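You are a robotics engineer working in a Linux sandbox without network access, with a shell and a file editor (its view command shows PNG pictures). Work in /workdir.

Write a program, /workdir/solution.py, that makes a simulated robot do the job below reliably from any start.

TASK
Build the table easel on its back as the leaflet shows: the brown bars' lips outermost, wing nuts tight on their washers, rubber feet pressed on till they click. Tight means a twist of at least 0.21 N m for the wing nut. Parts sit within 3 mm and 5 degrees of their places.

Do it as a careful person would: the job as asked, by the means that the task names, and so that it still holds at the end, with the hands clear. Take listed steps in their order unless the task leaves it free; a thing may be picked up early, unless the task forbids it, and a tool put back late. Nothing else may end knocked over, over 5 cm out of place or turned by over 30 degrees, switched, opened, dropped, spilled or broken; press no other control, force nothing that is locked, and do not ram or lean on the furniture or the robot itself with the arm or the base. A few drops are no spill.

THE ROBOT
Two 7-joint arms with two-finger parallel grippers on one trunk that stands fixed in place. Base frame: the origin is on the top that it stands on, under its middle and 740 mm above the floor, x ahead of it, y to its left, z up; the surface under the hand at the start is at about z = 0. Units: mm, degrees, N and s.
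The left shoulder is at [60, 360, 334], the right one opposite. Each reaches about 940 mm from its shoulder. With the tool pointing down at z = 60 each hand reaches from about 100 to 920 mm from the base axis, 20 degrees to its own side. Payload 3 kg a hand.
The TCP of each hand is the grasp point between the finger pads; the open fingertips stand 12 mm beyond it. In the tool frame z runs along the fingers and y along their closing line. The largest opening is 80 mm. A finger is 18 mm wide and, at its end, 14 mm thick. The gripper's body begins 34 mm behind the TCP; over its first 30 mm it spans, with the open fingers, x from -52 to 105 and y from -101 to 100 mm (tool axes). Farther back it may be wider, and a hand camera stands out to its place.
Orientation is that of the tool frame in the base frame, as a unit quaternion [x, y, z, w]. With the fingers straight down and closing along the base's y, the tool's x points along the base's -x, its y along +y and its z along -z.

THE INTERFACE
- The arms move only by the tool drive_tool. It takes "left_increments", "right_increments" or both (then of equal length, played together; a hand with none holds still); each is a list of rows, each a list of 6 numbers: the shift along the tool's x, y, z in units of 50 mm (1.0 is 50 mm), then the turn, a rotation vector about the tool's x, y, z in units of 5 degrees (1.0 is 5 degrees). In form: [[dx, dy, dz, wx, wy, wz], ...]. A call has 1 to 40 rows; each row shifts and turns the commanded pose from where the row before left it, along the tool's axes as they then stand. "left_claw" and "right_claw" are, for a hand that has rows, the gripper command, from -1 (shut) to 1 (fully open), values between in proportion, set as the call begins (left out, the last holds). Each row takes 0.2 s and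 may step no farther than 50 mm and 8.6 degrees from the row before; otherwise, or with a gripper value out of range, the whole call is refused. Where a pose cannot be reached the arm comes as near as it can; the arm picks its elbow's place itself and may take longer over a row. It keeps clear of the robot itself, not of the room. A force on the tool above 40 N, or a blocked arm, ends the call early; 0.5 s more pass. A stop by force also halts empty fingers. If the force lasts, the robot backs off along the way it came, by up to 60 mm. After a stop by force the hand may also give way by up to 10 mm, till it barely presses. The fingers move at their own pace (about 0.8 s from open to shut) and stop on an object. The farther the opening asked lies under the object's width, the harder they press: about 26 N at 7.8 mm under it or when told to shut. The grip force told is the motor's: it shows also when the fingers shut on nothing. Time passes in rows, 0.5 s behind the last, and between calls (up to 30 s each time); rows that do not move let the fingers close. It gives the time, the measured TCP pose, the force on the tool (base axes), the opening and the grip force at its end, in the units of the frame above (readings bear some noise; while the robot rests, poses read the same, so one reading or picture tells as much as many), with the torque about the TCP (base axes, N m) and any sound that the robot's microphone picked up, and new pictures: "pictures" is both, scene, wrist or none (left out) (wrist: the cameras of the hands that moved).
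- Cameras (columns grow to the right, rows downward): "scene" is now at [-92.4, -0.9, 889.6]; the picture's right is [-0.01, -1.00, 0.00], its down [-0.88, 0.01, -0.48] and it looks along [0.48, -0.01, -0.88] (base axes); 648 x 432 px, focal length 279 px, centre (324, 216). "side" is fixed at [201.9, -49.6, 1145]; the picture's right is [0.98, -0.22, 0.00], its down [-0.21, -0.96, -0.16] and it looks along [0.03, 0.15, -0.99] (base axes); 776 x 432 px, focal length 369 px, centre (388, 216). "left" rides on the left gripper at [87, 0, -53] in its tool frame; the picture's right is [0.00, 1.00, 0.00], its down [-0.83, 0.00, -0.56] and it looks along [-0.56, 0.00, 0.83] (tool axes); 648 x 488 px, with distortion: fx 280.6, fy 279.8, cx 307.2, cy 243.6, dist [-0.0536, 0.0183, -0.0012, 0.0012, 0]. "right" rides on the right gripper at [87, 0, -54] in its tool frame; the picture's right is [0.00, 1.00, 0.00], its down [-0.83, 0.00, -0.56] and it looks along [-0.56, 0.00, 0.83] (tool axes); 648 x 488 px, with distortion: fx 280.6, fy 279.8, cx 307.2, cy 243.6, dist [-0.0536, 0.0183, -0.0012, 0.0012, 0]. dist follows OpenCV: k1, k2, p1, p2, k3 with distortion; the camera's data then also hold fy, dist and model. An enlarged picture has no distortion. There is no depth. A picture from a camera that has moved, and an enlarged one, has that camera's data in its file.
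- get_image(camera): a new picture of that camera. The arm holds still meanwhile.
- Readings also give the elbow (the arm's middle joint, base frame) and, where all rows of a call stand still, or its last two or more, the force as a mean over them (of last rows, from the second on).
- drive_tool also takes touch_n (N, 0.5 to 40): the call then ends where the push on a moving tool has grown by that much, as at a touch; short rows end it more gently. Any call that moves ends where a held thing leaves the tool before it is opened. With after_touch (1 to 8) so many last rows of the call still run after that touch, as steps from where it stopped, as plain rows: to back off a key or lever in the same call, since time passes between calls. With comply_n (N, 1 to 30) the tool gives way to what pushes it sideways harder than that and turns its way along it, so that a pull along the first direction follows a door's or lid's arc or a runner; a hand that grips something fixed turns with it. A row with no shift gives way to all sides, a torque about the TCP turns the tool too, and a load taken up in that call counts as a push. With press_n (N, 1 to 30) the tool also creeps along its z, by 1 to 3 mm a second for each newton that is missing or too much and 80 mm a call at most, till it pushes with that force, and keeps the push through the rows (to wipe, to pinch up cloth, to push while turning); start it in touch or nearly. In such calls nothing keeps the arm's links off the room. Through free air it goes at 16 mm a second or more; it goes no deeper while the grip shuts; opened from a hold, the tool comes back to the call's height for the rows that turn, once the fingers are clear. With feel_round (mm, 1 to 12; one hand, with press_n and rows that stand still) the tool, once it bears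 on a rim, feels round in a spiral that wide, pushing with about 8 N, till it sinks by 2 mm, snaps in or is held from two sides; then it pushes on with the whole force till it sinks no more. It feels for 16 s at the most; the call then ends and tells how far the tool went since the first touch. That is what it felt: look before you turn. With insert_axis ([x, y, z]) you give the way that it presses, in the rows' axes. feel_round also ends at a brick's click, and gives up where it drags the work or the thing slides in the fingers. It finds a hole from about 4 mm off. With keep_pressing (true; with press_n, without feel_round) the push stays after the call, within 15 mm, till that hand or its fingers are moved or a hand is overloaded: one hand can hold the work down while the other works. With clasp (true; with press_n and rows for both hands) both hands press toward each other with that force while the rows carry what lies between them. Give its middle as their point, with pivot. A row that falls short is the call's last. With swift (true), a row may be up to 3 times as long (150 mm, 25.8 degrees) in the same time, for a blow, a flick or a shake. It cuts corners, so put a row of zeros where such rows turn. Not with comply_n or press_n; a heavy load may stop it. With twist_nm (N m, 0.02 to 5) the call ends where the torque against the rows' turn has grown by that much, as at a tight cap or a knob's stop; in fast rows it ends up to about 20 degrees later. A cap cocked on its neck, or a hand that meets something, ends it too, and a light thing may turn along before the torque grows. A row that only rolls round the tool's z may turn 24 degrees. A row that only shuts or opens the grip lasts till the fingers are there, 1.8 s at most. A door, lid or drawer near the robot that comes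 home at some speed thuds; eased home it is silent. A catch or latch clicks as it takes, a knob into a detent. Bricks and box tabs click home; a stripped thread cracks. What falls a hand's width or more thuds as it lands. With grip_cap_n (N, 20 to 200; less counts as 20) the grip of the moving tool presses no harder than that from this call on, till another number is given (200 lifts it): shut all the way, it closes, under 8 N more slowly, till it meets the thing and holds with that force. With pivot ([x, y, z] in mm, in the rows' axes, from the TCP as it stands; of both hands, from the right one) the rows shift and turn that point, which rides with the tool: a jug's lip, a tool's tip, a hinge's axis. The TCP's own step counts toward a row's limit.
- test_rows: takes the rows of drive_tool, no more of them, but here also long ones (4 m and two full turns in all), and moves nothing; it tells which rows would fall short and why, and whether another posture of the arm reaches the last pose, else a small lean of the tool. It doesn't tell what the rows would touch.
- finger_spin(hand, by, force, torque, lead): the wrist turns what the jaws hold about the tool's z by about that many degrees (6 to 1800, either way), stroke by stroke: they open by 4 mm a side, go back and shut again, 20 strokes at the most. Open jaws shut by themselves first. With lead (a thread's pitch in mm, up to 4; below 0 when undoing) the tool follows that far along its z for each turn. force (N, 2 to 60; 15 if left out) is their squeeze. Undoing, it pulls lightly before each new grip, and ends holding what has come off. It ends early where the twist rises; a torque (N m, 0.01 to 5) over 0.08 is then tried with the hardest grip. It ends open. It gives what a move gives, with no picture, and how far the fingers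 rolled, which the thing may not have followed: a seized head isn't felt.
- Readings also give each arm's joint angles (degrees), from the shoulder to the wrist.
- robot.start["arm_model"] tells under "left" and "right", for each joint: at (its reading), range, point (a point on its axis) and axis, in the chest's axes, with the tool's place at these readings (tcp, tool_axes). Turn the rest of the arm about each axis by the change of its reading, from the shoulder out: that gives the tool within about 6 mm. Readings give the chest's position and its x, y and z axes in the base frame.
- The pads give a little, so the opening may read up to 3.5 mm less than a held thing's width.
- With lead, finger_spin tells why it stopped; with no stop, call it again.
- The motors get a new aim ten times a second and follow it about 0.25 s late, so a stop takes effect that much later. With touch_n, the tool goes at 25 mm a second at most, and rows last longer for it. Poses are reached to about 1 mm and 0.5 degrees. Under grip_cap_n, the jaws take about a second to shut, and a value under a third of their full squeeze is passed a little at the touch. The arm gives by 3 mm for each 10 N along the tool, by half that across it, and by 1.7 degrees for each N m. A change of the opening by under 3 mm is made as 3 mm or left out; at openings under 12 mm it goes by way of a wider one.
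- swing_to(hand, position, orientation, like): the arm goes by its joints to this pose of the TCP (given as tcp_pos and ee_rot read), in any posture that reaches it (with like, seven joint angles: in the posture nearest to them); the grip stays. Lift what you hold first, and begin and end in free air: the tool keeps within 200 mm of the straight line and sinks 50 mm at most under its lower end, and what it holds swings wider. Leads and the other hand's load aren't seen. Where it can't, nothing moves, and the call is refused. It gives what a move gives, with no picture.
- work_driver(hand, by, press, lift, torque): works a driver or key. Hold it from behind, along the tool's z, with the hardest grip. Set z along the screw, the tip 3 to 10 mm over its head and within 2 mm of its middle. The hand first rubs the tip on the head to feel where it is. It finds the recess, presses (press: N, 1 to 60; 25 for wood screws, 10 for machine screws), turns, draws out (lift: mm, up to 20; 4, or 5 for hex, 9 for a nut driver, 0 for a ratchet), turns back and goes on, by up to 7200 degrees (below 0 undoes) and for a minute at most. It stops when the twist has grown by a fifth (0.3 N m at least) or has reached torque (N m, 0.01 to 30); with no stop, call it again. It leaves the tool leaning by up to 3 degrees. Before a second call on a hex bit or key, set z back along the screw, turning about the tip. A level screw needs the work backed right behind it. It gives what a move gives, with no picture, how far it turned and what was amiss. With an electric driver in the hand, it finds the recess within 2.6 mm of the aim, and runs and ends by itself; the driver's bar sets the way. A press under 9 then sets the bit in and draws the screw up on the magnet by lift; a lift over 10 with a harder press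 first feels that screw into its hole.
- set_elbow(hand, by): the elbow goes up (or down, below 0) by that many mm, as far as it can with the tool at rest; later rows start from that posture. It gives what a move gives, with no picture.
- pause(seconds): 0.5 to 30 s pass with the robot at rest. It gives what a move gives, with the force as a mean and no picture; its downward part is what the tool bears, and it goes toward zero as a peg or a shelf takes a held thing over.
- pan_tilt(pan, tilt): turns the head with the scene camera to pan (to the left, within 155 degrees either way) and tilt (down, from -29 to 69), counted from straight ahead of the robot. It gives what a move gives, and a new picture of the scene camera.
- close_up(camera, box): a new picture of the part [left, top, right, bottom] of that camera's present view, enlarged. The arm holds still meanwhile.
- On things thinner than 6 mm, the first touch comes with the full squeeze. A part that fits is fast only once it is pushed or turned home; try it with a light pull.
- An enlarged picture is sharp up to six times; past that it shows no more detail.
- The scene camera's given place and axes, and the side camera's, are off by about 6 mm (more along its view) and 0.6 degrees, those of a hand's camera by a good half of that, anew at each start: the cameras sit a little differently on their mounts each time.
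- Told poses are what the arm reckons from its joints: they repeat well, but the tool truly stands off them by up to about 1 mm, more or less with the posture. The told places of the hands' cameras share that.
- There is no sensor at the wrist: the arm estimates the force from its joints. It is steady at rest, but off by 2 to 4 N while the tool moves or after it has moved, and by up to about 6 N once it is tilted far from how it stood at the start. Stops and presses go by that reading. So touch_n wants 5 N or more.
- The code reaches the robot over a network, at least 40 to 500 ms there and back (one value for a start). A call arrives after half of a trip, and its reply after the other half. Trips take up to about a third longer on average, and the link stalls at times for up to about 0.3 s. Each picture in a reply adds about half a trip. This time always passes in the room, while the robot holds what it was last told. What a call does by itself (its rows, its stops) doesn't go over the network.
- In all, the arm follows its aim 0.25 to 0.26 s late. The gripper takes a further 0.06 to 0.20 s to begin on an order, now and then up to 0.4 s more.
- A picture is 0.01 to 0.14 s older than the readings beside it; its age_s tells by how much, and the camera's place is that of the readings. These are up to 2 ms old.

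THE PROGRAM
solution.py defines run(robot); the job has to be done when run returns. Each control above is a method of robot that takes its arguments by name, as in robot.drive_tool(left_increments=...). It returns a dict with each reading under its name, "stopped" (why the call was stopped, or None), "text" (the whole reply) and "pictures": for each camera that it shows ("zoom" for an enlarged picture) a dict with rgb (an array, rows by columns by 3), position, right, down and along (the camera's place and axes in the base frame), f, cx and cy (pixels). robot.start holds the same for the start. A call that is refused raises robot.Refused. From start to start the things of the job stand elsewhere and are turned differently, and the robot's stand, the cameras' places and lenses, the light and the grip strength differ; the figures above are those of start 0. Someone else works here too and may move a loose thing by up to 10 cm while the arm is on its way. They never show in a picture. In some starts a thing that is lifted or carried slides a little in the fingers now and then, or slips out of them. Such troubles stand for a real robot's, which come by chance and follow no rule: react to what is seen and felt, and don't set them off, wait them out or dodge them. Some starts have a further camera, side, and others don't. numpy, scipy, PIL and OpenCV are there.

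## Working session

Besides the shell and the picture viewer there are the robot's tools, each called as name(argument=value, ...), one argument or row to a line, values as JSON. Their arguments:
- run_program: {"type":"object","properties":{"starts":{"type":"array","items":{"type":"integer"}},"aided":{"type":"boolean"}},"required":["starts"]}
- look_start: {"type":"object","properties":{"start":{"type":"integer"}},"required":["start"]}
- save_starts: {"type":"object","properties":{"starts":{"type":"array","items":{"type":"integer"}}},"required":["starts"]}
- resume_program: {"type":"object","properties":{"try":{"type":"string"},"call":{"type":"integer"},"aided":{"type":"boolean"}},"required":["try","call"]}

Start 0 reads:
t: 0.0
left_tcp_pos: [532.2, 272.9, 274.2]
left_ee_rot: [-0.001, 1.0, 0.0, -0.001]
left_force: [0.0, 0.0, 0.0]
left_wrist_torque: [0.0, 0.0, 0.0]
left_opening: 80.0
left_gripper_force: 0.0
left_joint angles: [6.1, -7.3, 4.3, 136.2, 0.7, 51.2, 10.0]
left_elbow: [100.1, 348.9, 658.1]
right_tcp_pos: [569.3, -264.7, 305.0]
right_ee_rot: [0.0, 1.0, 0.0, 0.0]
right_force: [0.0, 0.0, 0.0]
right_wrist_torque: [0.0, 0.0, 0.0]
right_opening: 80.0
right_gripper_force: 0.1
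right_joint angles: [4.5, -3.3, 6.0, 126.7, 0.4, 56.7, 10.3]
right_elbow: [122.9, -346.1, 654.0]
chest position: [-0.0, -0.1, 334.0]
chest axes: [[1.0, 0.0004, 0.0], [-0.0004, 1.0, 0.0], [0.0, 0.0, 1.0]]
head pan, tilt: [-0.8, 61.6]
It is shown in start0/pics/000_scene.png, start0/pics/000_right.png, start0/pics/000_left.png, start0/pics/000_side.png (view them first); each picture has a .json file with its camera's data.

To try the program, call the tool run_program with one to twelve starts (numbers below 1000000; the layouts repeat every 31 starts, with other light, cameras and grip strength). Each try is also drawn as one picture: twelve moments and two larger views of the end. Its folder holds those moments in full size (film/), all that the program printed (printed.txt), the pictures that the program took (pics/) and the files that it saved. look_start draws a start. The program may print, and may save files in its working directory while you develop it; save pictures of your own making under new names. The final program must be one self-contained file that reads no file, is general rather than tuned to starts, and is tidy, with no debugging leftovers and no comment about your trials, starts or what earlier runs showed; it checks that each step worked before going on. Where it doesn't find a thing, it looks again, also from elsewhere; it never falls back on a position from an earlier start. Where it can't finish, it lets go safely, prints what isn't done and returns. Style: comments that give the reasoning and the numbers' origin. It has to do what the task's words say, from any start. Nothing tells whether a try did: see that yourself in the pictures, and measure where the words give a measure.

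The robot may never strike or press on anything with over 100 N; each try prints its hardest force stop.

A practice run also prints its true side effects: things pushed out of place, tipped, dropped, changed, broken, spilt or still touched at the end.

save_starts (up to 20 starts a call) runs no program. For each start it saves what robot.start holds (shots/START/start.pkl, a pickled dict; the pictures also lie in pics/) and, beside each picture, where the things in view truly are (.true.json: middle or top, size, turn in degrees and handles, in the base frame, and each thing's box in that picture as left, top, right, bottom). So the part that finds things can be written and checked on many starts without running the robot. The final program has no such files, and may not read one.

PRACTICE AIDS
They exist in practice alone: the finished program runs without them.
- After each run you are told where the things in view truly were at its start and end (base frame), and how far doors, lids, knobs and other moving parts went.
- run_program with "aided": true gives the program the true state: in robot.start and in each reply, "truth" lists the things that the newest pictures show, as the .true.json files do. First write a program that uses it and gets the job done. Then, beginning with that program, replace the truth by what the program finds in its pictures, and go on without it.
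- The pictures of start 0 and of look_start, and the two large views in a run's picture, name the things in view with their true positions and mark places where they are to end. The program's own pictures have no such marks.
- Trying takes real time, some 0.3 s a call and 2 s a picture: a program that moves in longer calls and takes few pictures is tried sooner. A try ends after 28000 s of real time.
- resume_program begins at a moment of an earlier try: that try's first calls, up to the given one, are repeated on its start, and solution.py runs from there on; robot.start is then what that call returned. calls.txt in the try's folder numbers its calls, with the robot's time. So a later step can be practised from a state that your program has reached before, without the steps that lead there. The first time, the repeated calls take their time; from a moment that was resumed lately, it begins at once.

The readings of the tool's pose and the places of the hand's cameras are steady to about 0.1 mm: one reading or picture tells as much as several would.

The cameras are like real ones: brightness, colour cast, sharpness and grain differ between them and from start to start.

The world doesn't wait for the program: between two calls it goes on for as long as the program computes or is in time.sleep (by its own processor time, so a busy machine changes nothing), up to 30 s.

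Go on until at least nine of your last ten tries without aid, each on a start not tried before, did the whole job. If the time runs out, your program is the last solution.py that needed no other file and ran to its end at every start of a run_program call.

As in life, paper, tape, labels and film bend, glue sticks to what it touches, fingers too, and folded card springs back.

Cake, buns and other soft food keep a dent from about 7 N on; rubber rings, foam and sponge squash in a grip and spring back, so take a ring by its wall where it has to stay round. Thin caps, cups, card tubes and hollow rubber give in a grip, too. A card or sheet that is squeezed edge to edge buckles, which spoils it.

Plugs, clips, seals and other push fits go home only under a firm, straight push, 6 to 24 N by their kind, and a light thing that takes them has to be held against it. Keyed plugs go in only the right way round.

```bash
cd /workdir; ls -laR . | head -60; nproc; free -g; python3 -c "import sys,cv2,scipy,numpy;print(sys.version,cv2.__version__,scipy.__version__,numpy.__version__)"
```

```text
.:
total 16
drwxr-xr-x  4 agent agent 4096 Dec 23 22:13 .
drwxr-xr-x 22 root  root  4096 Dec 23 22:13 ..
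drwxr-xr-x  2 agent agent 4096 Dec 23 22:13 pics
drwxr-xr-x  3 agent agent 4096 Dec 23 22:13 start0

./pics:
total 8
drwxr-xr-x 2 agent agent 4096 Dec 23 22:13 .
drwxr-xr-x 4 agent agent 4096 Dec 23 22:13 ..

./start0:
total 12
drwxr-xr-x 3 agent agent 4096 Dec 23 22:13 .
drwxr-xr-x 4 agent agent 4096 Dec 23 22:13 ..
drwxr-xr-x 2 agent agent 4096 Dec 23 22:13 pics

./start0/pics:
total 1548
drwxr-xr-x 2 agent agent   4096 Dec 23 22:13 .
drwxr-xr-x 3 agent agent   4096 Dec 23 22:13 ..
-rw-r--r-- 1 agent agent    268 Jan  1  1970 000_left.json
-rw-r--r-- 1 agent agent 405507 Jan  1  1970 000_left.png
-rw-r--r-- 1 agent agent    272 Jan  1  1970 000_right.json
-rw-r--r-- 1 agent agent 313169 Jan  1  1970 000_right.png
-rw-r--r-- 1 agent agent    193 Jan  1  1970 000_scene.json
-rw-r--r-- 1 agent agent 372727 Jan  1  1970 000_scene.png
-rw-r--r-- 1 agent agent    195 Jan  1  1970 000_side.json
-rw-r--r-- 1 agent agent 460532 Jan  1  1970 000_side.png
2
               total        used        free      shared  buff/cache   available
Mem:               3           0           3           0           0           3
Swap:              0           0           0
3.13.15 (main, Aug  5 2026, 12:25:43) [GCC 15.3.0] 4.12.0 1.16.1 2.3.5
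```

View /workdir/start0/pics/000_scene.png

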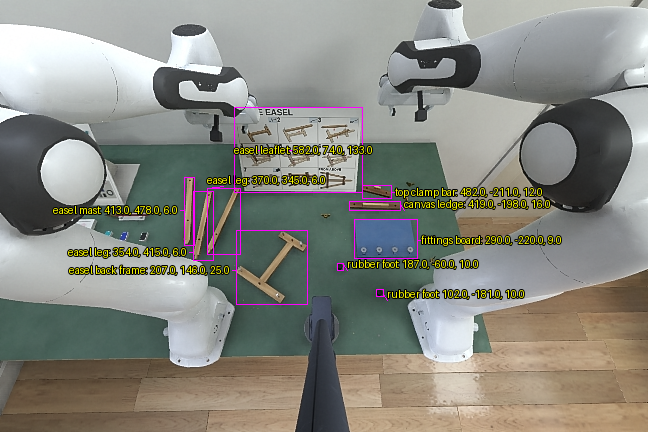

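View /workdir/start0/pics/000_right.png

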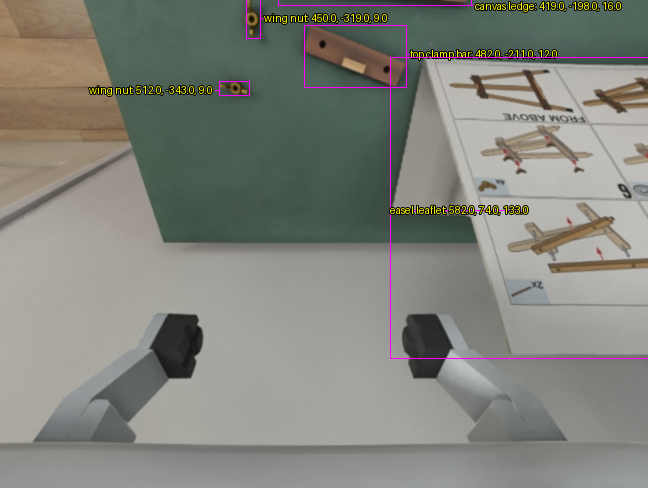

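View /workdir/start0/pics/000_left.png

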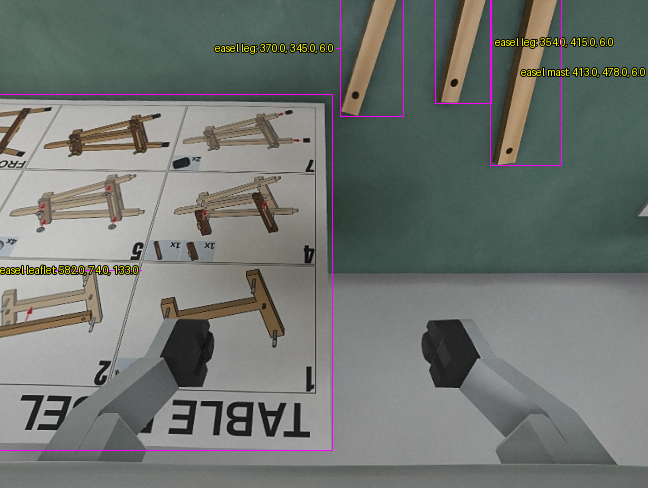

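View /workdir/start0/pics/000_side.png

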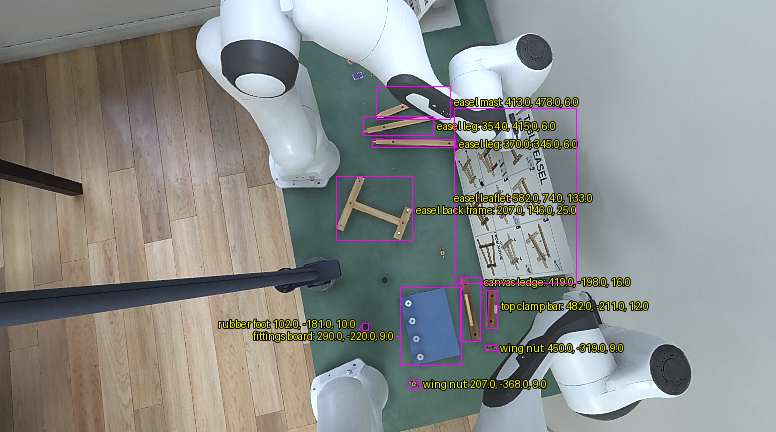

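save_starts(
  starts=[0,1,2,3,4,5,6,7,8,9,10,11],
)

```text
shots/0: start.pkl, pics/000_scene.true.json, pics/000_right.true.json, pics/000_left.true.json, pics/000_side.true.json
shots/1: start.pkl, pics/000_scene.true.json, pics/000_right.true.json, pics/000_left.true.json, pics/000_side.true.json
shots/2: start.pkl, pics/000_scene.true.json, pics/000_right.true.json, pics/000_left.true.json, pics/000_side.true.json
shots/3: start.pkl, pics/000_scene.true.json, pics/000_right.true.json, pics/000_left.true.json, pics/000_side.true.json
shots/4: start.pkl, pics/000_scene.true.json, pics/000_right.true.json, pics/000_left.true.json, pics/000_side.true.json
shots/5: start.pkl, pics/000_scene.true.json, pics/000_right.true.json, pics/000_left.true.json, pics/000_side.true.json
shots/6: start.pkl, pics/000_scene.true.json, pics/000_right.true.json, pics/000_left.true.json, pics/000_side.true.json
shots/7: start.pkl, pics/000_scene.true.json, pics/000_right.true.json, pics/000_left.true.json, pics/000_side.true.json
shots/8: start.pkl, pics/000_scene.true.json, pics/000_right.true.json, pics/000_left.true.json, pics/000_side.true.json
shots/9: start.pkl, pics/000_scene.true.json, pics/000_right.true.json, pics/000_left.true.json, pics/000_side.true.json
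shots/10: start.pkl, pics/000_scene.true.json, pics/000_right.true.json, pics/000_left.true.json, pics/000_side.true.json
shots/11: start.pkl, pics/000_scene.true.json, pics/000_right.true.json, pics/000_left.true.json, pics/000_side.true.json
```

```bash
cd /workdir; cat start0/pics/*.json
```

```text
{"position": [446.1, 272.1, 327.1], "right": [-0.002, 1.0, 0.0001], "down": [0.8278, 0.0016, 0.561], "along": [0.561, 0.0011, -0.8278], "f": 280.6, "cx": 307.2, "cy": 243.6, "fy": 279.8, "dist": [-0.0536, 0.0183, -0.0012, 0.0012, 0], "model": "radial", "age_s": 0.044}{"position": [483.2, -264.2, 358.2], "right": [-0.0006, 1.0, 0.0004], "down": [0.8275, 0.0003, 0.5614], "along": [0.5614, 0.0006, -0.8275], "f": 280.6, "cx": 307.2, "cy": 243.6, "fy": 279.8, "dist": [-0.0536, 0.0183, -0.0012, 0.0012, 0], "model": "radial", "age_s": 0.038}{"position": [-92.4, -0.9, 889.6], "right": [-0.0135, -0.9999, 0.0], "down": [-0.8794, 0.0119, -0.476], "along": [0.476, -0.0064, -0.8794], "f": 278.9, "cx": 324.0, "cy": 216.0, "age_s": 0.021}{"position": [201.9, -49.6, 1145.0], "right": [0.9765, -0.2155, 0.0], "down": [-0.2127, -0.9641, -0.1588], "along": [0.0342, 0.155, -0.9873], "f": 368.9, "cx": 388.0, "cy": 216.0, "age_s": 0.018}
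```

```bash
cd /workdir; ls -R shots/0 shots/1; cat shots/0/pics/000_scene.true.json; echo; cat shots/0/pics/000_side.true.json; echo; python3 -c "
import pickle,pprint
s=pickle.load(open('shots/0/start.pkl','rb'))
for k,v in s.items():
    if k=='pictures':
        for c,p in v.items(): print(c,{a:(b if a!='rgb' else b.shape) for a,b in p.items()})
    else: print(k,':',v)
"
```

```text
shots/0:
pics
start.pkl

shots/0/pics:
000_left.json
000_left.png
000_left.true.json
000_right.json
000_right.png
000_right.true.json
000_scene.json
000_scene.png
000_scene.true.json
000_side.json
000_side.png
000_side.true.json

shots/1:
pics
start.pkl

shots/1/pics:
000_left.json
000_left.png
000_left.true.json
000_right.json
000_right.png
000_right.true.json
000_scene.json
000_scene.png
000_scene.true.json
000_side.json
000_side.png
000_side.true.json
{"time_s": 0.0, "things": [{"name": "easel back frame", "centre": [207.0, 146.0, 25.0], "size": [199.0, 180.0, 50.0], "yaw": -34.0, "tilt": 0, "foot_top_z": [0.0, 50.0], "box": [236, 230, 307, 304]}, {"name": "easel leg", "centre": [370.0, 345.0, 6.0], "size": [12.0, 18.0, 266.0], "yaw": -11.0, "tilt": 90, "foot_top_z": [0.0, 12.0], "box": [207, 188, 240, 254]}, {"name": "easel leg", "centre": [354.0, 415.0, 6.0], "size": [12.0, 18.0, 266.0], "yaw": 3.0, "tilt": 90, "foot_top_z": [0.0, 12.0], "box": [193, 191, 213, 260]}, {"name": "easel mast", "centre": [413.0, 478.0, 6.0], "size": [280.0, 20.0, 12.0], "yaw": -170.0, "tilt": 0, "foot_top_z": [0.0, 12.0], "box": [184, 177, 194, 245]}, {"name": "canvas ledge", "centre": [419.0, -198.0, 16.0], "size": [184.0, 24.0, 32.0], "yaw": -93.0, "tilt": 0, "foot_top_z": [0.0, 32.0], "box": [349, 201, 400, 210]}, {"name": "top clamp bar", "centre": [482.0, -211.0, 12.0], "size": [108.0, 24.0, 24.0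], "yaw": -108.0, "tilt": 0, "foot_top_z": [0.0, 24.0], "box": [362, 185, 391, 198]}, {"name": "wing nut", "centre": [512.0, -343.0, 9.0], "size": [33.0, 14.0, 18.0], "yaw": -103.0, "tilt": 0, "foot_top_z": [0.0, 18.0]}, {"name": "wing nut", "centre": [450.0, -319.0, 9.0], "size": [33.0, 14.0, 18.0], "yaw": -179.0, "tilt": 0, "foot_top_z": [0.0, 18.0]}, {"name": "wing nut", "centre": [207.0, -368.0, 9.0], "size": [33.0, 14.0, 18.0], "yaw": 138.0, "tilt": 0, "foot_top_z": [0.0, 18.0]}, {"name": "rubber foot", "centre": [102.0, -181.0, 10.0], "size": [18.0, 18.0, 20.0], "yaw": 97.0, "tilt": 0, "foot_top_z": [0.0, 20.0], "box": [376, 289, 383, 296]}, {"name": "rubber foot", "centre": [187.0, -60.0, 10.0], "size": [18.0, 18.0, 20.0], "yaw": 169.0, "tilt": 0, "foot_top_z": [0.0, 20.0], "box": [337, 263, 343, 270]}, {"name": "easel leaflet", "centre": [582.0, 74.0, 133.0], "size": [420.0, 193.0, 265.0], "yaw": -91.0, "tilt": 0, "foot_top_z": [0.0, 265.0], "box": [234, 107, 362, 192]}, {"name": "fittings board", "centre": [290.0, -220.0, 9.0], "size": [200.0, 140.0, 17.0], "yaw": -90.0, "tilt": 0, "foot_top_z": [0.0, 17.0], "box": [354, 219, 417, 258]}]}
{"time_s": 0.0, "things": [{"name": "easel back frame", "centre": [207.0, 146.0, 25.0], "size": [199.0, 180.0, 50.0], "yaw": -34.0, "tilt": 0, "foot_top_z": [0.0, 50.0], "box": [336, 176, 412, 240]}, {"name": "easel leg", "centre": [370.0, 345.0, 6.0], "size": [12.0, 18.0, 266.0], "yaw": -11.0, "tilt": 90, "foot_top_z": [0.0, 12.0], "box": [372, 139, 455, 147]}, {"name": "easel leg", "centre": [354.0, 415.0, 6.0], "size": [12.0, 18.0, 266.0], "yaw": 3.0, "tilt": 90, "foot_top_z": [0.0, 12.0], "box": [363, 116, 433, 135]}, {"name": "easel mast", "centre": [413.0, 478.0, 6.0], "size": [280.0, 20.0, 12.0], "yaw": -170.0, "tilt": 0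, "foot_top_z": [0.0, 12.0], "box": [376, 86, 450, 119]}, {"name": "canvas ledge", "centre": [419.0, -198.0, 16.0], "size": [184.0, 24.0, 32.0], "yaw": -93.0, "tilt": 0, "foot_top_z": [0.0, 32.0], "box": [460, 277, 480, 341]}, {"name": "top clamp bar", "centre": [482.0, -211.0, 12.0], "size": [108.0, 24.0, 24.0], "yaw": -108.0, "tilt": 0, "foot_top_z": [0.0, 24.0], "box": [486, 290, 497, 328]}, {"name": "wing nut", "centre": [512.0, -343.0, 9.0], "size": [33.0, 14.0, 18.0], "yaw": -103.0, "tilt": 0, "foot_top_z": [0.0, 18.0]}, {"name": "wing nut", "centre": [450.0, -319.0, 9.0], "size": [33.0, 14.0, 18.0], "yaw": -179.0, "tilt": 0, "foot_top_z": [0.0, 18.0], "box": [485, 345, 496, 350]}, {"name": "wing nut", "centre": [207.0, -368.0, 9.0], "size": [33.0, 14.0, 18.0], "yaw": 138.0, "tilt": 0, "foot_top_z": [0.0, 18.0], "box": [409, 380, 419, 388]}, {"name": "rubber foot", "centre": [102.0, -181.0, 10.0], "size": [18.0, 18.0, 20.0], "yaw": 97.0, "tilt": 0, "foot_top_z": [0.0, 20.0], "box": [362, 323, 368, 330]}, {"name": "rubber foot", "centre": [187.0, -60.0, 10.0], "size": [18.0, 18.0, 20.0], "yaw": 169.0, "tilt": 0, "foot_top_z": [0.0, 20.0]}, {"name": "easel leaflet", "centre": [582.0, 74.0, 133.0], "size": [420.0, 193.0, 265.0], "yaw": -91.0, "tilt": 0, "foot_top_z": [0.0, 265.0], "box": [454, 108, 576, 283]}, {"name": "fittings board", "centre": [290.0, -220.0, 9.0], "size": [200.0, 140.0, 17.0], "yaw": -90.0, "tilt": 0, "foot_top_z": [0.0, 17.0], "box": [400, 287, 461, 365]}]}
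stopped : None
text : t: 0.0
left_tcp_pos: [532.2, 272.9, 274.2]
left_ee_rot: [-0.001, 1.0, 0.0, -0.001]
left_force: [0.0, 0.0, 0.0]
left_wrist_torque: [0.0, 0.0, 0.0]
left_opening: 80.0
left_gripper_force: 0.0
left_joint angles: [6.1, -7.3, 4.3, 136.2, 0.7, 51.2, 10.0]
left_elbow: [100.1, 348.9, 658.1]
right_tcp_pos: [569.3, -264.7, 305.0]
right_ee_rot: [0.0, 1.0, 0.0, 0.0]
right_force: [0.0, 0.0, 0.0]
right_wrist_torque: [0.0, 0.0, 0.0]
right_opening: 80.0
right_gripper_force: 0.1
right_joint angles: [4.5, -3.3, 6.0, 126.7, 0.4, 56.7, 10.3]
right_elbow: [122.9, -346.1, 654.0]
chest position: [-0.0, -0.1, 334.0]
chest axes: [[1.0, 0.0004, 0.0], [-0.0004, 1.0, 0.0], [0.0, 0.0, 1.0]]
head pan, tilt: [-0.8, 61.6]
t : 0.0
left_tcp_pos : [532.2, 272.9, 274.2]
left_ee_rot : [-0.001, 1.0, 0.0, -0.001]
left_force : [0.0, 0.0, 0.0]
left_wrist_torque : [0.0, 0.0, 0.0]
left_opening : 80.0
left_gripper_force : 0.0
left_joint angles : [6.1, -7.3, 4.3, 136.2, 0.7, 51.2, 10.0]
left_elbow : [100.1, 348.9, 658.1]
right_tcp_pos : [569.3, -264.7, 305.0]
right_ee_rot : [0.0, 1.0, 0.0, 0.0]
right_force : [0.0, 0.0, 0.0]
right_wrist_torque : [0.0, 0.0, 0.0]
right_opening : 80.0
right_gripper_force : 0.1
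right_joint angles : [4.5, -3.3, 6.0, 126.7, 0.4, 56.7, 10.3]
right_elbow : [122.9, -346.1, 654.0]
chest position : [-0.0, -0.1, 334.0]
chest axes : [[1.0, 0.0004, 0.0], [-0.0004, 1.0, 0.0], [0.0, 0.0, 1.0]]
head pan, tilt : [-0.8, 61.6]
scene {'position': array([-92.4,  -0.9, 889.6]), 'right': array([-0.0135, -0.9999,  0.    ]), 'down': array([-0.8794,  0.0119, -0.476 ]), 'along': array([ 0.476 , -0.0064, -0.8794]), 'f': 278.9, 'cx': 324.0, 'cy': 216.0, 'age_s': 0.021, 'rgb': (432, 648, 3)}
right {'position': array([ 483.2, -264.2,  358.2]), 'right': array([-6.e-04,  1.e+00,  4.e-04]), 'down': array([8.275e-01, 3.000e-04, 5.614e-01]), 'along': array([ 5.614e-01,  6.000e-04, -8.275e-01]), 'f': 280.6, 'cx': 307.2, 'cy': 243.6, 'fy': 279.8, 'dist': array([-0.0536,  0.0183, -0.0012,  0.0012,  0.    ]), 'model': 'radial', 'age_s': 0.038, 'rgb': (488, 648, 3)}
left {'position': array([446.1, 272.1, 327.1]), 'right': array([-2.e-03,  1.e+00,  1.e-04]), 'down': array([0.8278, 0.0016, 0.561 ]), 'along': array([ 0.561 ,  0.0011, -0.8278]), 'f': 280.6, 'cx': 307.2, 'cy': 243.6, 'fy': 279.8, 'dist': array([-0.0536,  0.0183, -0.0012,  0.0012,  0.    ]), 'model': 'radial', 'age_s': 0.044, 'rgb': (488, 648, 3)}
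side {'position': array([ 201.9,  -49.6, 1145. ]), 'right': array([ 0.9765, -0.2155,  0.    ]), 'down': array([-0.2127, -0.9641, -0.1588]), 'along': array([ 0.0342,  0.155 , -0.9873]), 'f': 368.9, 'cx': 388.0, 'cy': 216.0, 'age_s': 0.018, 'rgb': (432, 776, 3)}
arm_model : {'left': {'at': [6.1, -7.32, 4.31, 136.16, 0.72, 51.2, 10.01], 'range': [[-164.0, 164.0], [-99.0, 99.0], [-164.0, 164.0], [6.0, 174.0], [-164.0, 164.0], [-33.0, 179.0], [-209.0, 119.0]], 'point': [[60.0, 360.0, 0.0], [60.0, 360.0, 0.0], [19.9, 364.3, 313.5], [100.4, 349.4, 323.9], [445.8, 287.9, 147.3], [445.8, 287.9, 147.3], [532.4, 272.8, 40.2]], 'axis': [[0.0, 0.0, -1.0], [0.1062, 0.9943, 0.0], [0.1268, -0.0135, -0.9918], [0.1801, 0.9836, 0.0096], [-0.7671, 0.1343, 0.6273], [0.1723, 0.9851, -0.0002], [0.0009, 0.0001, 1.0]], 'slides': [False, False, False, False, False, False, False], 'tcp': [532.3, 272.8, -59.8], 'tool_axes': [[-1.0, -0.0016, 0.0009], [-0.0016, 1.0, -0.0001], [-0.0009, -0.0001, -1.0]]}, 'right': {'at': [4.48, -3.34, 6.04, 126.69, 0.43, 56.65, 10.26], 'range': [[-164.0, 164.0], [-99.0, 99.0], [-164.0, 164.0], [6.0, 174.0], [-164.0, 164.0], [-33.0, 179.0], [-209.0, 119.0]], 'point': [[60.0, -360.0, 0.0], [60.0, -360.0, 0.0], [41.6, -361.4, 315.5], [122.6, -346.4, 320.3], [482.7, -280.5, 178.0], [482.7, -280.5, 178.0], [569.3, -264.7, 70.9]], 'axis': [[0.0, 0.0, 1.0], [-0.0781, 0.9969, 0.0], [-0.0581, -0.0046, 0.9983], [-0.1824, 0.9832, -0.0061], [0.8218, 0.1491, -0.55], [-0.1784, 0.984, 0.0002], [-0.0003, 0.0001, -1.0]], 'slides': [False, False, False, False, False, False, False], 'tcp': [569.2, -264.7, -29.1], 'tool_axes': [[-1.0, -0.0003, 0.0003], [-0.0003, 1.0, 0.0001], [-0.0003, 0.0001, -1.0]]}}
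```

```bash
cd /workdir; python3 -c "
import pickle,numpy as np,cv2
ims=[]
for i in range(12):
    s=pickle.load(open(f'shots/{i}/start.pkl','rb'))
    im=s['pictures']['scene']['rgb'].copy()
    print(i,im.shape,list(s['pictures']),s['pictures']['scene']['position'],s['pictures']['scene']['f'],s['left_tcp_pos'],s['right_tcp_pos'],s['head pan, tilt'],s['chest position'], s['pictures']['left']['rgb'].shape,s['pictures']['left']['f'])
    im=cv2.resize(im,(648,432))
    cv2.putText(im,str(i),(10,30),0,1,(255,0,0),2)
    ims.append(im)
cv2.imwrite('pics/m0.png',np.vstack([np.hstack(ims[i:i+2]) for i in (0,2,4)])[...,::-1])
cv2.imwrite('pics/m1.png',np.vstack([np.hstack(ims[i:i+2]) for i in (6,8,10)])[...,::-1])
"
```

```text
0 (432, 648, 3) ['scene', 'right', 'left', 'side'] [-92.4  -0.9 889.6] 278.9 [532.2, 272.9, 274.2] [569.3, -264.7, 305.0] [-0.8, 61.6] [-0.0, -0.1, 334.0] (488, 648, 3) 280.6Traceback (most recent call last):
  File "<string>", line 7, in <module>
    print(i,im.shape,list(s['pictures']),s['pictures']['scene']['position'],s['pictures']['scene']['f'],s['left_tcp_pos'],s['right_tcp_pos'],s['head pan, tilt'],s['chest position'], s['pictures']['left']['rgb'].shape,s['pictures']['left']['f'])
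                                                                                                                                             ~^^^^^^^^^^^^^^^^^^
KeyError: 'head pan, tilt'
```

View /workdir/pics/m0.png

```text
The path /workdir/pics/m0.png does not exist. Please provide a valid path.
```

View /workdir/pics/m1.png

```text
The path /workdir/pics/m1.png does not exist. Please provide a valid path.
```

```bash
cd /workdir; python3 -c "
import pickle,numpy as np,cv2
ims=[]
for i in range(12):
    s=pickle.load(open(f'shots/{i}/start.pkl','rb'))
    im=s['pictures']['scene']['rgb'].copy()
    print(i,im.shape,list(s['pictures']),s['pictures']['scene']['position'],s['pictures']['scene']['f'],s['left_tcp_pos'],s['right_tcp_pos'],s.get('head pan, tilt'),s['chest position'], s['pictures']['left']['rgb'].shape,s['pictures']['left']['f'],s['pictures']['scene']['along'])
    im=cv2.resize(im,(648,432))
    cv2.putText(im,str(i),(10,30),0,1,(255,0,0),2)
    ims.append(im)
cv2.imwrite('pics/m0.png',np.vstack([np.hstack(ims[i:i+2]) for i in (0,2,4)])[...,::-1])
cv2.imwrite('pics/m1.png',np.vstack([np.hstack(ims[i:i+2]) for i in (6,8,10)])[...,::-1])
print(pickle.load(open(f'shots/1/start.pkl','rb'))['text'])
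"
```

```text
0 (432, 648, 3) ['scene', 'right', 'left', 'side'] [-92.4  -0.9 889.6] 278.9 [532.2, 272.9, 274.2] [569.3, -264.7, 305.0] [-0.8, 61.6] [-0.0, -0.1, 334.0] (488, 648, 3) 280.6 [ 0.476  -0.0064 -0.8794]
1 (432, 648, 3) ['scene', 'right', 'left', 'side'] [   20.7 -1081.9   659.6] 459.7 [516.3, -92.4, 344.7] [379.4, -457.1, 313.9] None [-0.1, -0.0, 334.2] (488, 648, 3) 280.6 [ 0.2886  0.7203 -0.6308]
2 (432, 648, 3) ['scene', 'right', 'left', 'side'] [ 200.6 -772.1  664.4] 436.6 [598.0, 228.4, 337.9] [559.5, -234.3, 268.9] None [0.1, -0.1, 334.0] (488, 648, 3) 280.6 [ 0.1943  0.7664 -0.6122]
3 (432, 648, 3) ['scene', 'right', 'left', 'side'] [ 533.1 -944.5  956. ] 593.5 [497.7, 451.2, 291.2] [558.0, -44.8, 309.5] None [-0.0, 0.1, 334.1] (488, 648, 3) 280.6 [-0.1692  0.7271 -0.6654]
4 (432, 648, 3) ['scene', 'right', 'left', 'side'] [  597.5 -1415.8   990.6] 593.5 [549.1, -31.4, 254.9] [68.9, -779.9, 297.2] None [0.1, -0.1, 333.9] (488, 648, 3) 280.6 [-0.2582  0.6881 -0.6781]
5 (432, 648, 3) ['scene', 'right', 'left', 'side'] [-98.8  -3.2 884.1] 305.9 [547.4, 116.6, 245.4] [502.2, -285.8, 253.9] [-3.0, 66.4] [0.0, -0.1, 334.0] (488, 648, 3) 280.6 [ 0.3993 -0.0211 -0.9166]
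6 (432, 648, 3) ['scene', 'right', 'left', 'side'] [-101.4   13.7  883.3] 272.3 [485.8, 209.9, 337.7] [612.8, -230.1, 305.3] [13.2, 67.3] [-0.0, 0.1, 334.0] (488, 648, 3) 280.6 [ 0.3764  0.0881 -0.9223]
7 (432, 648, 3) ['scene', 'right', 'left', 'side'] [ 455.  1208.   861.2] 593.5 [562.5, 342.3, 318.5] [538.2, -115.5, 242.0] None [0.2, 0.1, 334.1] (488, 648, 3) 280.6 [-0.2169 -0.7816 -0.5848]
8 (432, 648, 3) ['scene', 'right', 'left', 'side'] [  103.7 -1025.3   901.3] 593.5 [546.6, 121.4, 240.9] [506.7, -330.9, 341.1] None [0.1, 0.0, 334.0] (488, 648, 3) 280.6 [ 0.2458  0.7333 -0.6339]
9 (432, 648, 3) ['scene', 'right', 'left', 'side'] [  584.3 -1065.    671.5] 593.5 [490.0, 270.7, 275.9] [624.4, -180.2, 320.9] None [-0.0, 0.1, 334.0] (488, 648, 3) 280.6 [-0.2566  0.8555 -0.4497]
10 (432, 648, 3) ['scene', 'right', 'left', 'side'] [ 206.6   11.  1138.4] 593.5 [639.0, 208.0, 247.3] [538.9, -275.2, 314.9] None [0.0, 0.1, 334.1] (488, 648, 3) 280.6 [ 0.0111 -0.0042 -0.9999]
11 (432, 648, 3) ['scene', 'right', 'left', 'side'] [  563.9 -1625.2   844.1] 593.5 [664.0, -51.8, 250.1] [69.1, -779.5, 338.3] None [-0.2, -0.2, 334.0] (488, 648, 3) 280.6 [-0.2777  0.7808 -0.5597]
t: 0.0
left_tcp_pos: [516.3, -92.4, 344.7]
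left_ee_rot: [-0.001, 1.0, 0.0, 0.0]
left_force: [0.0, 0.0, 0.0]
left_wrist_torque: [0.0, 0.0, 0.0]
left_opening: 80.0
left_gripper_force: 0.2
left_joint angles: [41.3, 16.1, 4.0, 95.3, -1.2, 68.6, 45.5]
left_elbow: [182.1, 245.9, 615.1]
right_tcp_pos: [379.4, -457.1, 313.9]
right_ee_rot: [0.001, 1.0, 0.001, 0.0]
right_force: [0.0, 0.0, 0.0]
right_wrist_torque: [0.0, 0.0, 0.0]
right_opening: 80.0
right_gripper_force: 0.0
right_joint angles: [-18.4, -38.3, 1.4, 157.0, 1.1, 61.2, -17.7]
right_elbow: [-63.1, -316.9, 633.1]
chest position: [-0.1, -0.0, 334.2]
chest axes: [[1.0, 0.0004, 0.0], [-0.0004, 1.0, 0.0], [0.0, 0.0, 1.0]]
```

View /workdir/pics/m0.png

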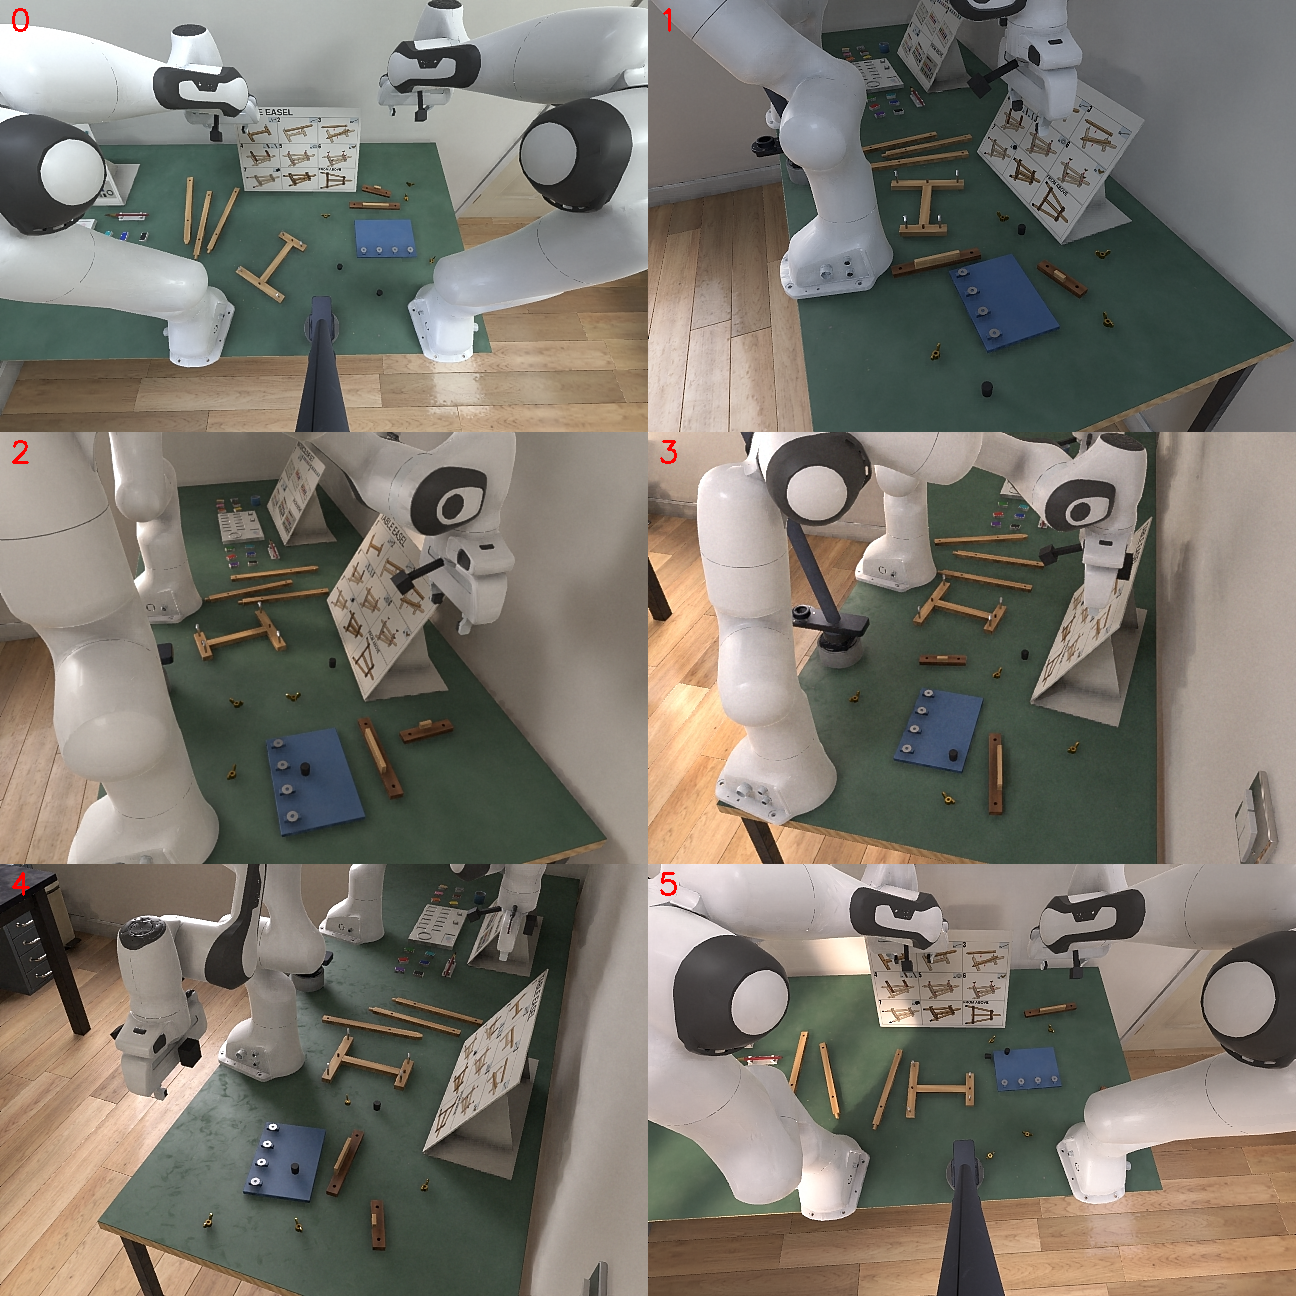

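View /workdir/pics/m1.png

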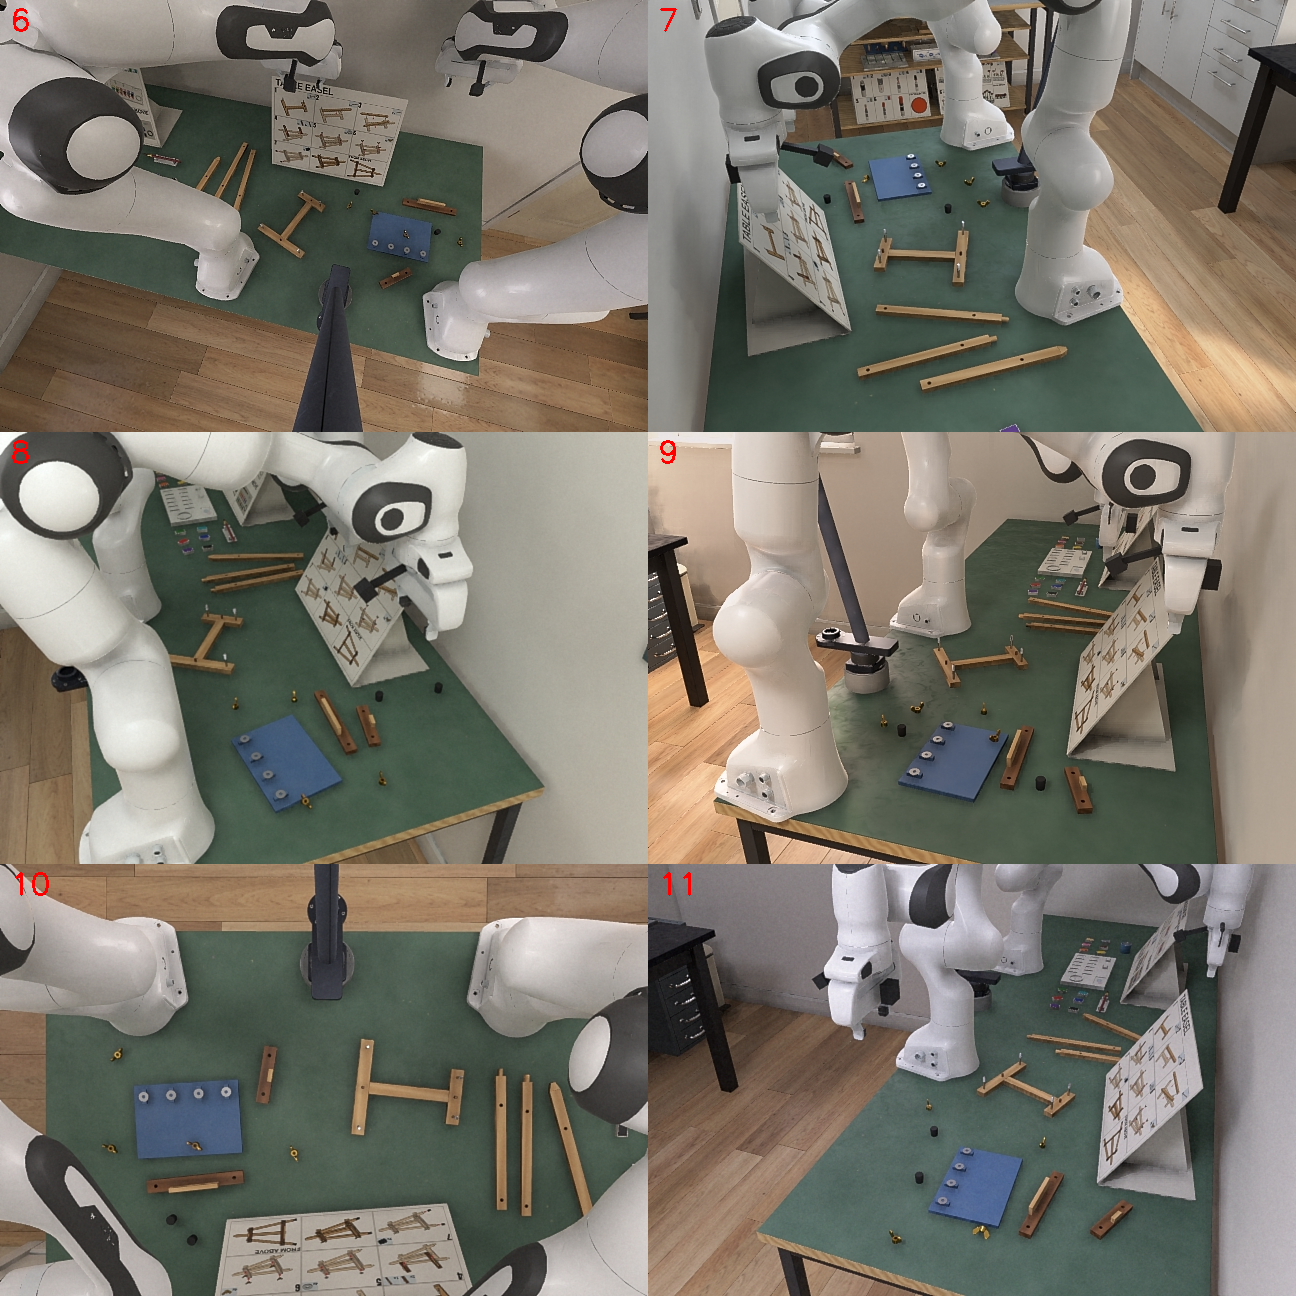

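save_starts(
  starts=[12,13,14,15,16,17,18,19,20,21,22,23,24,25,26,27,28,29,30],
)

```text
shots/12: start.pkl, pics/000_scene.true.json, pics/000_right.true.json, pics/000_left.true.json, pics/000_side.true.json
shots/13: start.pkl, pics/000_scene.true.json, pics/000_right.true.json, pics/000_left.true.json, pics/000_side.true.json
shots/14: start.pkl, pics/000_scene.true.json, pics/000_right.true.json, pics/000_left.true.json, pics/000_side.true.json
shots/15: start.pkl, pics/000_scene.true.json, pics/000_right.true.json, pics/000_left.true.json, pics/000_side.true.json
shots/16: start.pkl, pics/000_scene.true.json, pics/000_right.true.json, pics/000_left.true.json, pics/000_side.true.json
shots/17: start.pkl, pics/000_scene.true.json, pics/000_right.true.json, pics/000_left.true.json, pics/000_side.true.json
shots/18: start.pkl, pics/000_scene.true.json, pics/000_right.true.json, pics/000_left.true.json, pics/000_side.true.json
shots/19: start.pkl, pics/000_scene.true.json, pics/000_right.true.json, pics/000_left.true.json, pics/000_side.true.json
shots/20: start.pkl, pics/000_scene.true.json, pics/000_right.true.json, pics/000_left.true.json, pics/000_side.true.json
shots/21: start.pkl, pics/000_scene.true.json, pics/000_right.true.json, pics/000_left.true.json, pics/000_side.true.json
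shots/22: start.pkl, pics/000_scene.true.json, pics/000_right.true.json, pics/000_left.true.json, pics/000_side.true.json
shots/23: start.pkl, pics/000_scene.true.json, pics/000_right.true.json, pics/000_left.true.json, pics/000_side.true.json
shots/24: start.pkl, pics/000_scene.true.json, pics/000_right.true.json, pics/000_left.true.json, pics/000_side.true.json
shots/25: start.pkl, pics/000_scene.true.json, pics/000_right.true.json, pics/000_left.true.json, pics/000_side.true.json
shots/26: start.pkl, pics/000_scene.true.json, pics/000_right.true.json, pics/000_left.true.json, pics/000_side.true.json
shots/27: start.pkl, pics/000_scene.true.json, pics/000_right.true.json, pics/000_left.true.json, pics/000_side.true.json
shots/28: start.pkl, pics/000_scene.true.json, pics/000_right.true.json, pics/000_left.true.json, pics/000_side.true.json
shots/29: start.pkl, pics/000_scene.true.json, pics/000_right.true.json, pics/000_left.true.json, pics/000_side.true.json
shots/30: start.pkl, pics/000_scene.true.json, pics/000_right.true.json, pics/000_left.true.json, pics/000_side.true.json
```

```bash
cd /workdir; cat > solution.py <<'E'
import numpy as np, cv2
def run(robot):
    print(robot.start.get('truth'))
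    r=robot.close_up(camera='scene',box=[236,105,364,195])
    print(r['text']); print({k:v for k,v in r['pictures']['zoom'].items() if k!='rgb'}, r['pictures']['zoom']['rgb'].shape)
    for j in range(3):
        for i in range(3):
            robot.close_up(camera='scene',box=[238+i*40,118+j*24,238+i*40+46,118+j*24+30])
    robot.close_up(camera='left',box=[0,90,330,400])
E
```

```text
(no output)
```

run_program(
  starts=[0],
  aided=true,
)

```text
start 0: the program ran to its end; ended at 3 s after 11 calls; force stops 0; side effects: none; picture: runs/003_start0/film.png
truly, at the start (base frame, mm): easel back frame middle [207.0, 146.0, 25.0], turned -34.0 degrees; easel leg middle [370.0, 345.0, 6.0], turned -11.0 degrees; easel leg middle [354.0, 415.0, 6.0], turned 3.0 degrees; easel mast middle [413.0, 478.0, 6.0], turned -170.0 degrees; canvas ledge middle [419.0, -198.0, 16.0], turned -93.0 degrees; top clamp bar middle [482.0, -211.0, 12.0], turned -108.0 degrees; wing nut middle [512.0, -343.0, 9.0], turned -103.0 degrees; wing nut middle [450.0, -319.0, 9.0], turned -179.0 degrees; wing nut middle [207.0, -368.0, 9.0], turned 138.0 degrees; rubber foot middle [102.0, -181.0, 10.0], turned 97.0 degrees; rubber foot middle [187.0, -60.0, 10.0], turned 169.0 degrees; easel leaflet middle [582.0, 74.0, 133.0], turned -91.0 degrees; fittings board middle [290.0, -220.0, 9.0], turned -90.0 degrees
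truly, at the end (base frame, mm): easel back frame middle [207.0, 146.0, 25.0], turned -34.0 degrees; easel leg middle [370.0, 345.0, 6.0], turned -11.0 degrees; easel leg middle [354.0, 415.0, 6.0], turned 3.0 degrees; easel mast middle [413.0, 478.0, 6.0], turned -170.0 degrees; canvas ledge middle [419.0, -198.0, 16.0], turned -93.0 degrees; top clamp bar middle [482.0, -211.0, 12.0], turned -108.0 degrees; wing nut middle [512.0, -343.0, 9.0], turned -103.0 degrees; wing nut middle [450.0, -319.0, 9.0], turned -179.0 degrees; wing nut middle [207.0, -368.0, 9.0], turned 138.0 degrees; rubber foot middle [102.0, -181.0, 10.0], turned 97.0 degrees; rubber foot middle [187.0, -60.0, 10.0], turned 169.0 degrees; easel leaflet middle [582.0, 74.0, 133.0], turned -91.0 degrees; fittings board middle [290.0, -220.0, 9.0], turned -90.0 degrees
[{'name': 'easel back frame', 'centre': [207.0, 146.0, 25.0], 'size': [199.0, 180.0, 50.0], 'yaw': -34.0, 'tilt': 0, 'foot_top_z': [0.0, 50.0]}, {'name': 'easel leg', 'centre': [370.0, 345.0, 6.0], 'size': [12.0, 18.0, 266.0], 'yaw': -11.0, 'tilt': 90, 'foot_top_z': [0.0, 12.0]}, {'name': 'easel leg', 'centre': [354.0, 415.0, 6.0], 'size': [12.0, 18.0, 266.0], 'yaw': 3.0, 'tilt': 90, 'foot_top_z': [0.0, 12.0]}, {'name': 'easel mast', 'centre': [413.0, 478.0, 6.0], 'size': [280.0, 20.0, 12.0], 'yaw': -170.0, 'tilt': 0, 'foot_top_z': [0.0, 12.0]}, {'name': 'canvas ledge', 'centre': [419.0, -198.0, 16.0], 'size': [184.0, 24.0, 32.0], 'yaw': -93.0, 'tilt': 0, 'foot_top_z': [0.0, 32.0]}, {'name': 'top clamp bar', 'centre': [482.0, -211.0, 12.0], 'size': [108.0, 24.0, 24.0], 'yaw': -108.0, 'tilt': 0, 'foot_top_z': [0.0, 24.0]}, {'name': 'wing nut', 'centre': [512.0, -343.0, 9.0], 'size': [33.0, 14.0, 18.0], 'yaw': -103.0, 'tilt': 0, 'foot_top_z':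 [0.0, 18.0]}, {'name': 'wing nut', 'centre': [450.0, -319.0, 9.0], 'size': [33.0, 14.0, 18.0], 'yaw': -179.0, 'tilt': 0, 'foot_top_z': [0.0, 18.0]}, {'name': 'wing nut', 'centre': [207.0, -368.0, 9.0], 'size': [33.0, 14.0, 18.0], 'yaw': 138.0, 'tilt': 0, 'foot_top_z': [0.0, 18.0]}, {'name': 'rubber foot', 'centre': [102.0, -181.0, 10.0], 'size': [18.0, 18.0, 20.0], 'yaw': 97.0, 'tilt': 0, 'foot_top_z': [0.0, 20.0]}, {'name': 'rubber foot', 'centre': [187.0, -60.0, 10.0], 'size': [18.0, 18.0, 20.0], 'yaw': 169.0, 'tilt': 0, 'foot_top_z': [0.0, 20.0]}, {'name': 'easel leaflet', 'centre': [582.0, 74.0, 133.0], 'size': [420.0, 193.0, 265.0], 'yaw': -91.0, 'tilt': 0, 'foot_top_z': [0.0, 265.0]}, {'name': 'fittings board', 'centre': [290.0, -220.0, 9.0], 'size': [200.0, 140.0, 17.0], 'yaw': -90.0, 'tilt': 0, 'foot_top_z': [0.0, 17.0]}]
4.80 times; it has an f, cx and cy of its own
{'position': array([-92.4,  -0.9, 889.6]), 'right': array([-0.0139, -0.9999,  0.    ]), 'down': array([-0.8794,  0.0123, -0.476 ]), 'along': array([ 0.476 , -0.0066, -0.8794]), 'f': 1338.7, 'cx': 439.2, 'cy': 532.8, 'age_s': 0.038} (432, 648, 3)
```

```bash
cd /workdir; ls runs runs/003_start0 runs/003_start0/pics; cat runs/003_start0/calls.txt; python3 -c "
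import cv2,numpy as np,glob
f=sorted(glob.glob('runs/003_start0/pics/*zoom*.png'));print(f)
ims=[cv2.resize(cv2.imread(x),(540,360)) for x in f[1:10]]
cv2.imwrite('pics/leaf.png',np.vstack([np.hstack(ims[i:i+3]) for i in (0,3,6)]))
"
```

```text
runs:
003_start0

runs/003_start0:
calls.txt
film
film.png
pics
printed.txt
solution.py

runs/003_start0/pics:
000_left.json
000_left.png
000_right.json
000_right.png
000_scene.json
000_scene.png
000_side.json
000_side.png
001_zoom.json
001_zoom.png
002_zoom.json
002_zoom.png
003_zoom.json
003_zoom.png
004_zoom.json
004_zoom.png
005_zoom.json
005_zoom.png
006_zoom.json
006_zoom.png
007_zoom.json
007_zoom.png
008_zoom.json
008_zoom.png
009_zoom.json
009_zoom.png
010_zoom.json
010_zoom.png
011_zoom.json
011_zoom.png
1 0.1 s close_up
2 0.4 s close_up
3 0.7 s close_up
4 1.1 s close_up
5 1.3 s close_up
6 1.6 s close_up
7 1.9 s close_up
8 2.2 s close_up
9 2.5 s close_up
10 2.9 s close_up
11 3.1 s close_up
['runs/003_start0/pics/001_zoom.png', 'runs/003_start0/pics/002_zoom.png', 'runs/003_start0/pics/003_zoom.png', 'runs/003_start0/pics/004_zoom.png', 'runs/003_start0/pics/005_zoom.png', 'runs/003_start0/pics/006_zoom.png', 'runs/003_start0/pics/007_zoom.png', 'runs/003_start0/pics/008_zoom.png', 'runs/003_start0/pics/009_zoom.png', 'runs/003_start0/pics/010_zoom.png', 'runs/003_start0/pics/011_zoom.png']
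```

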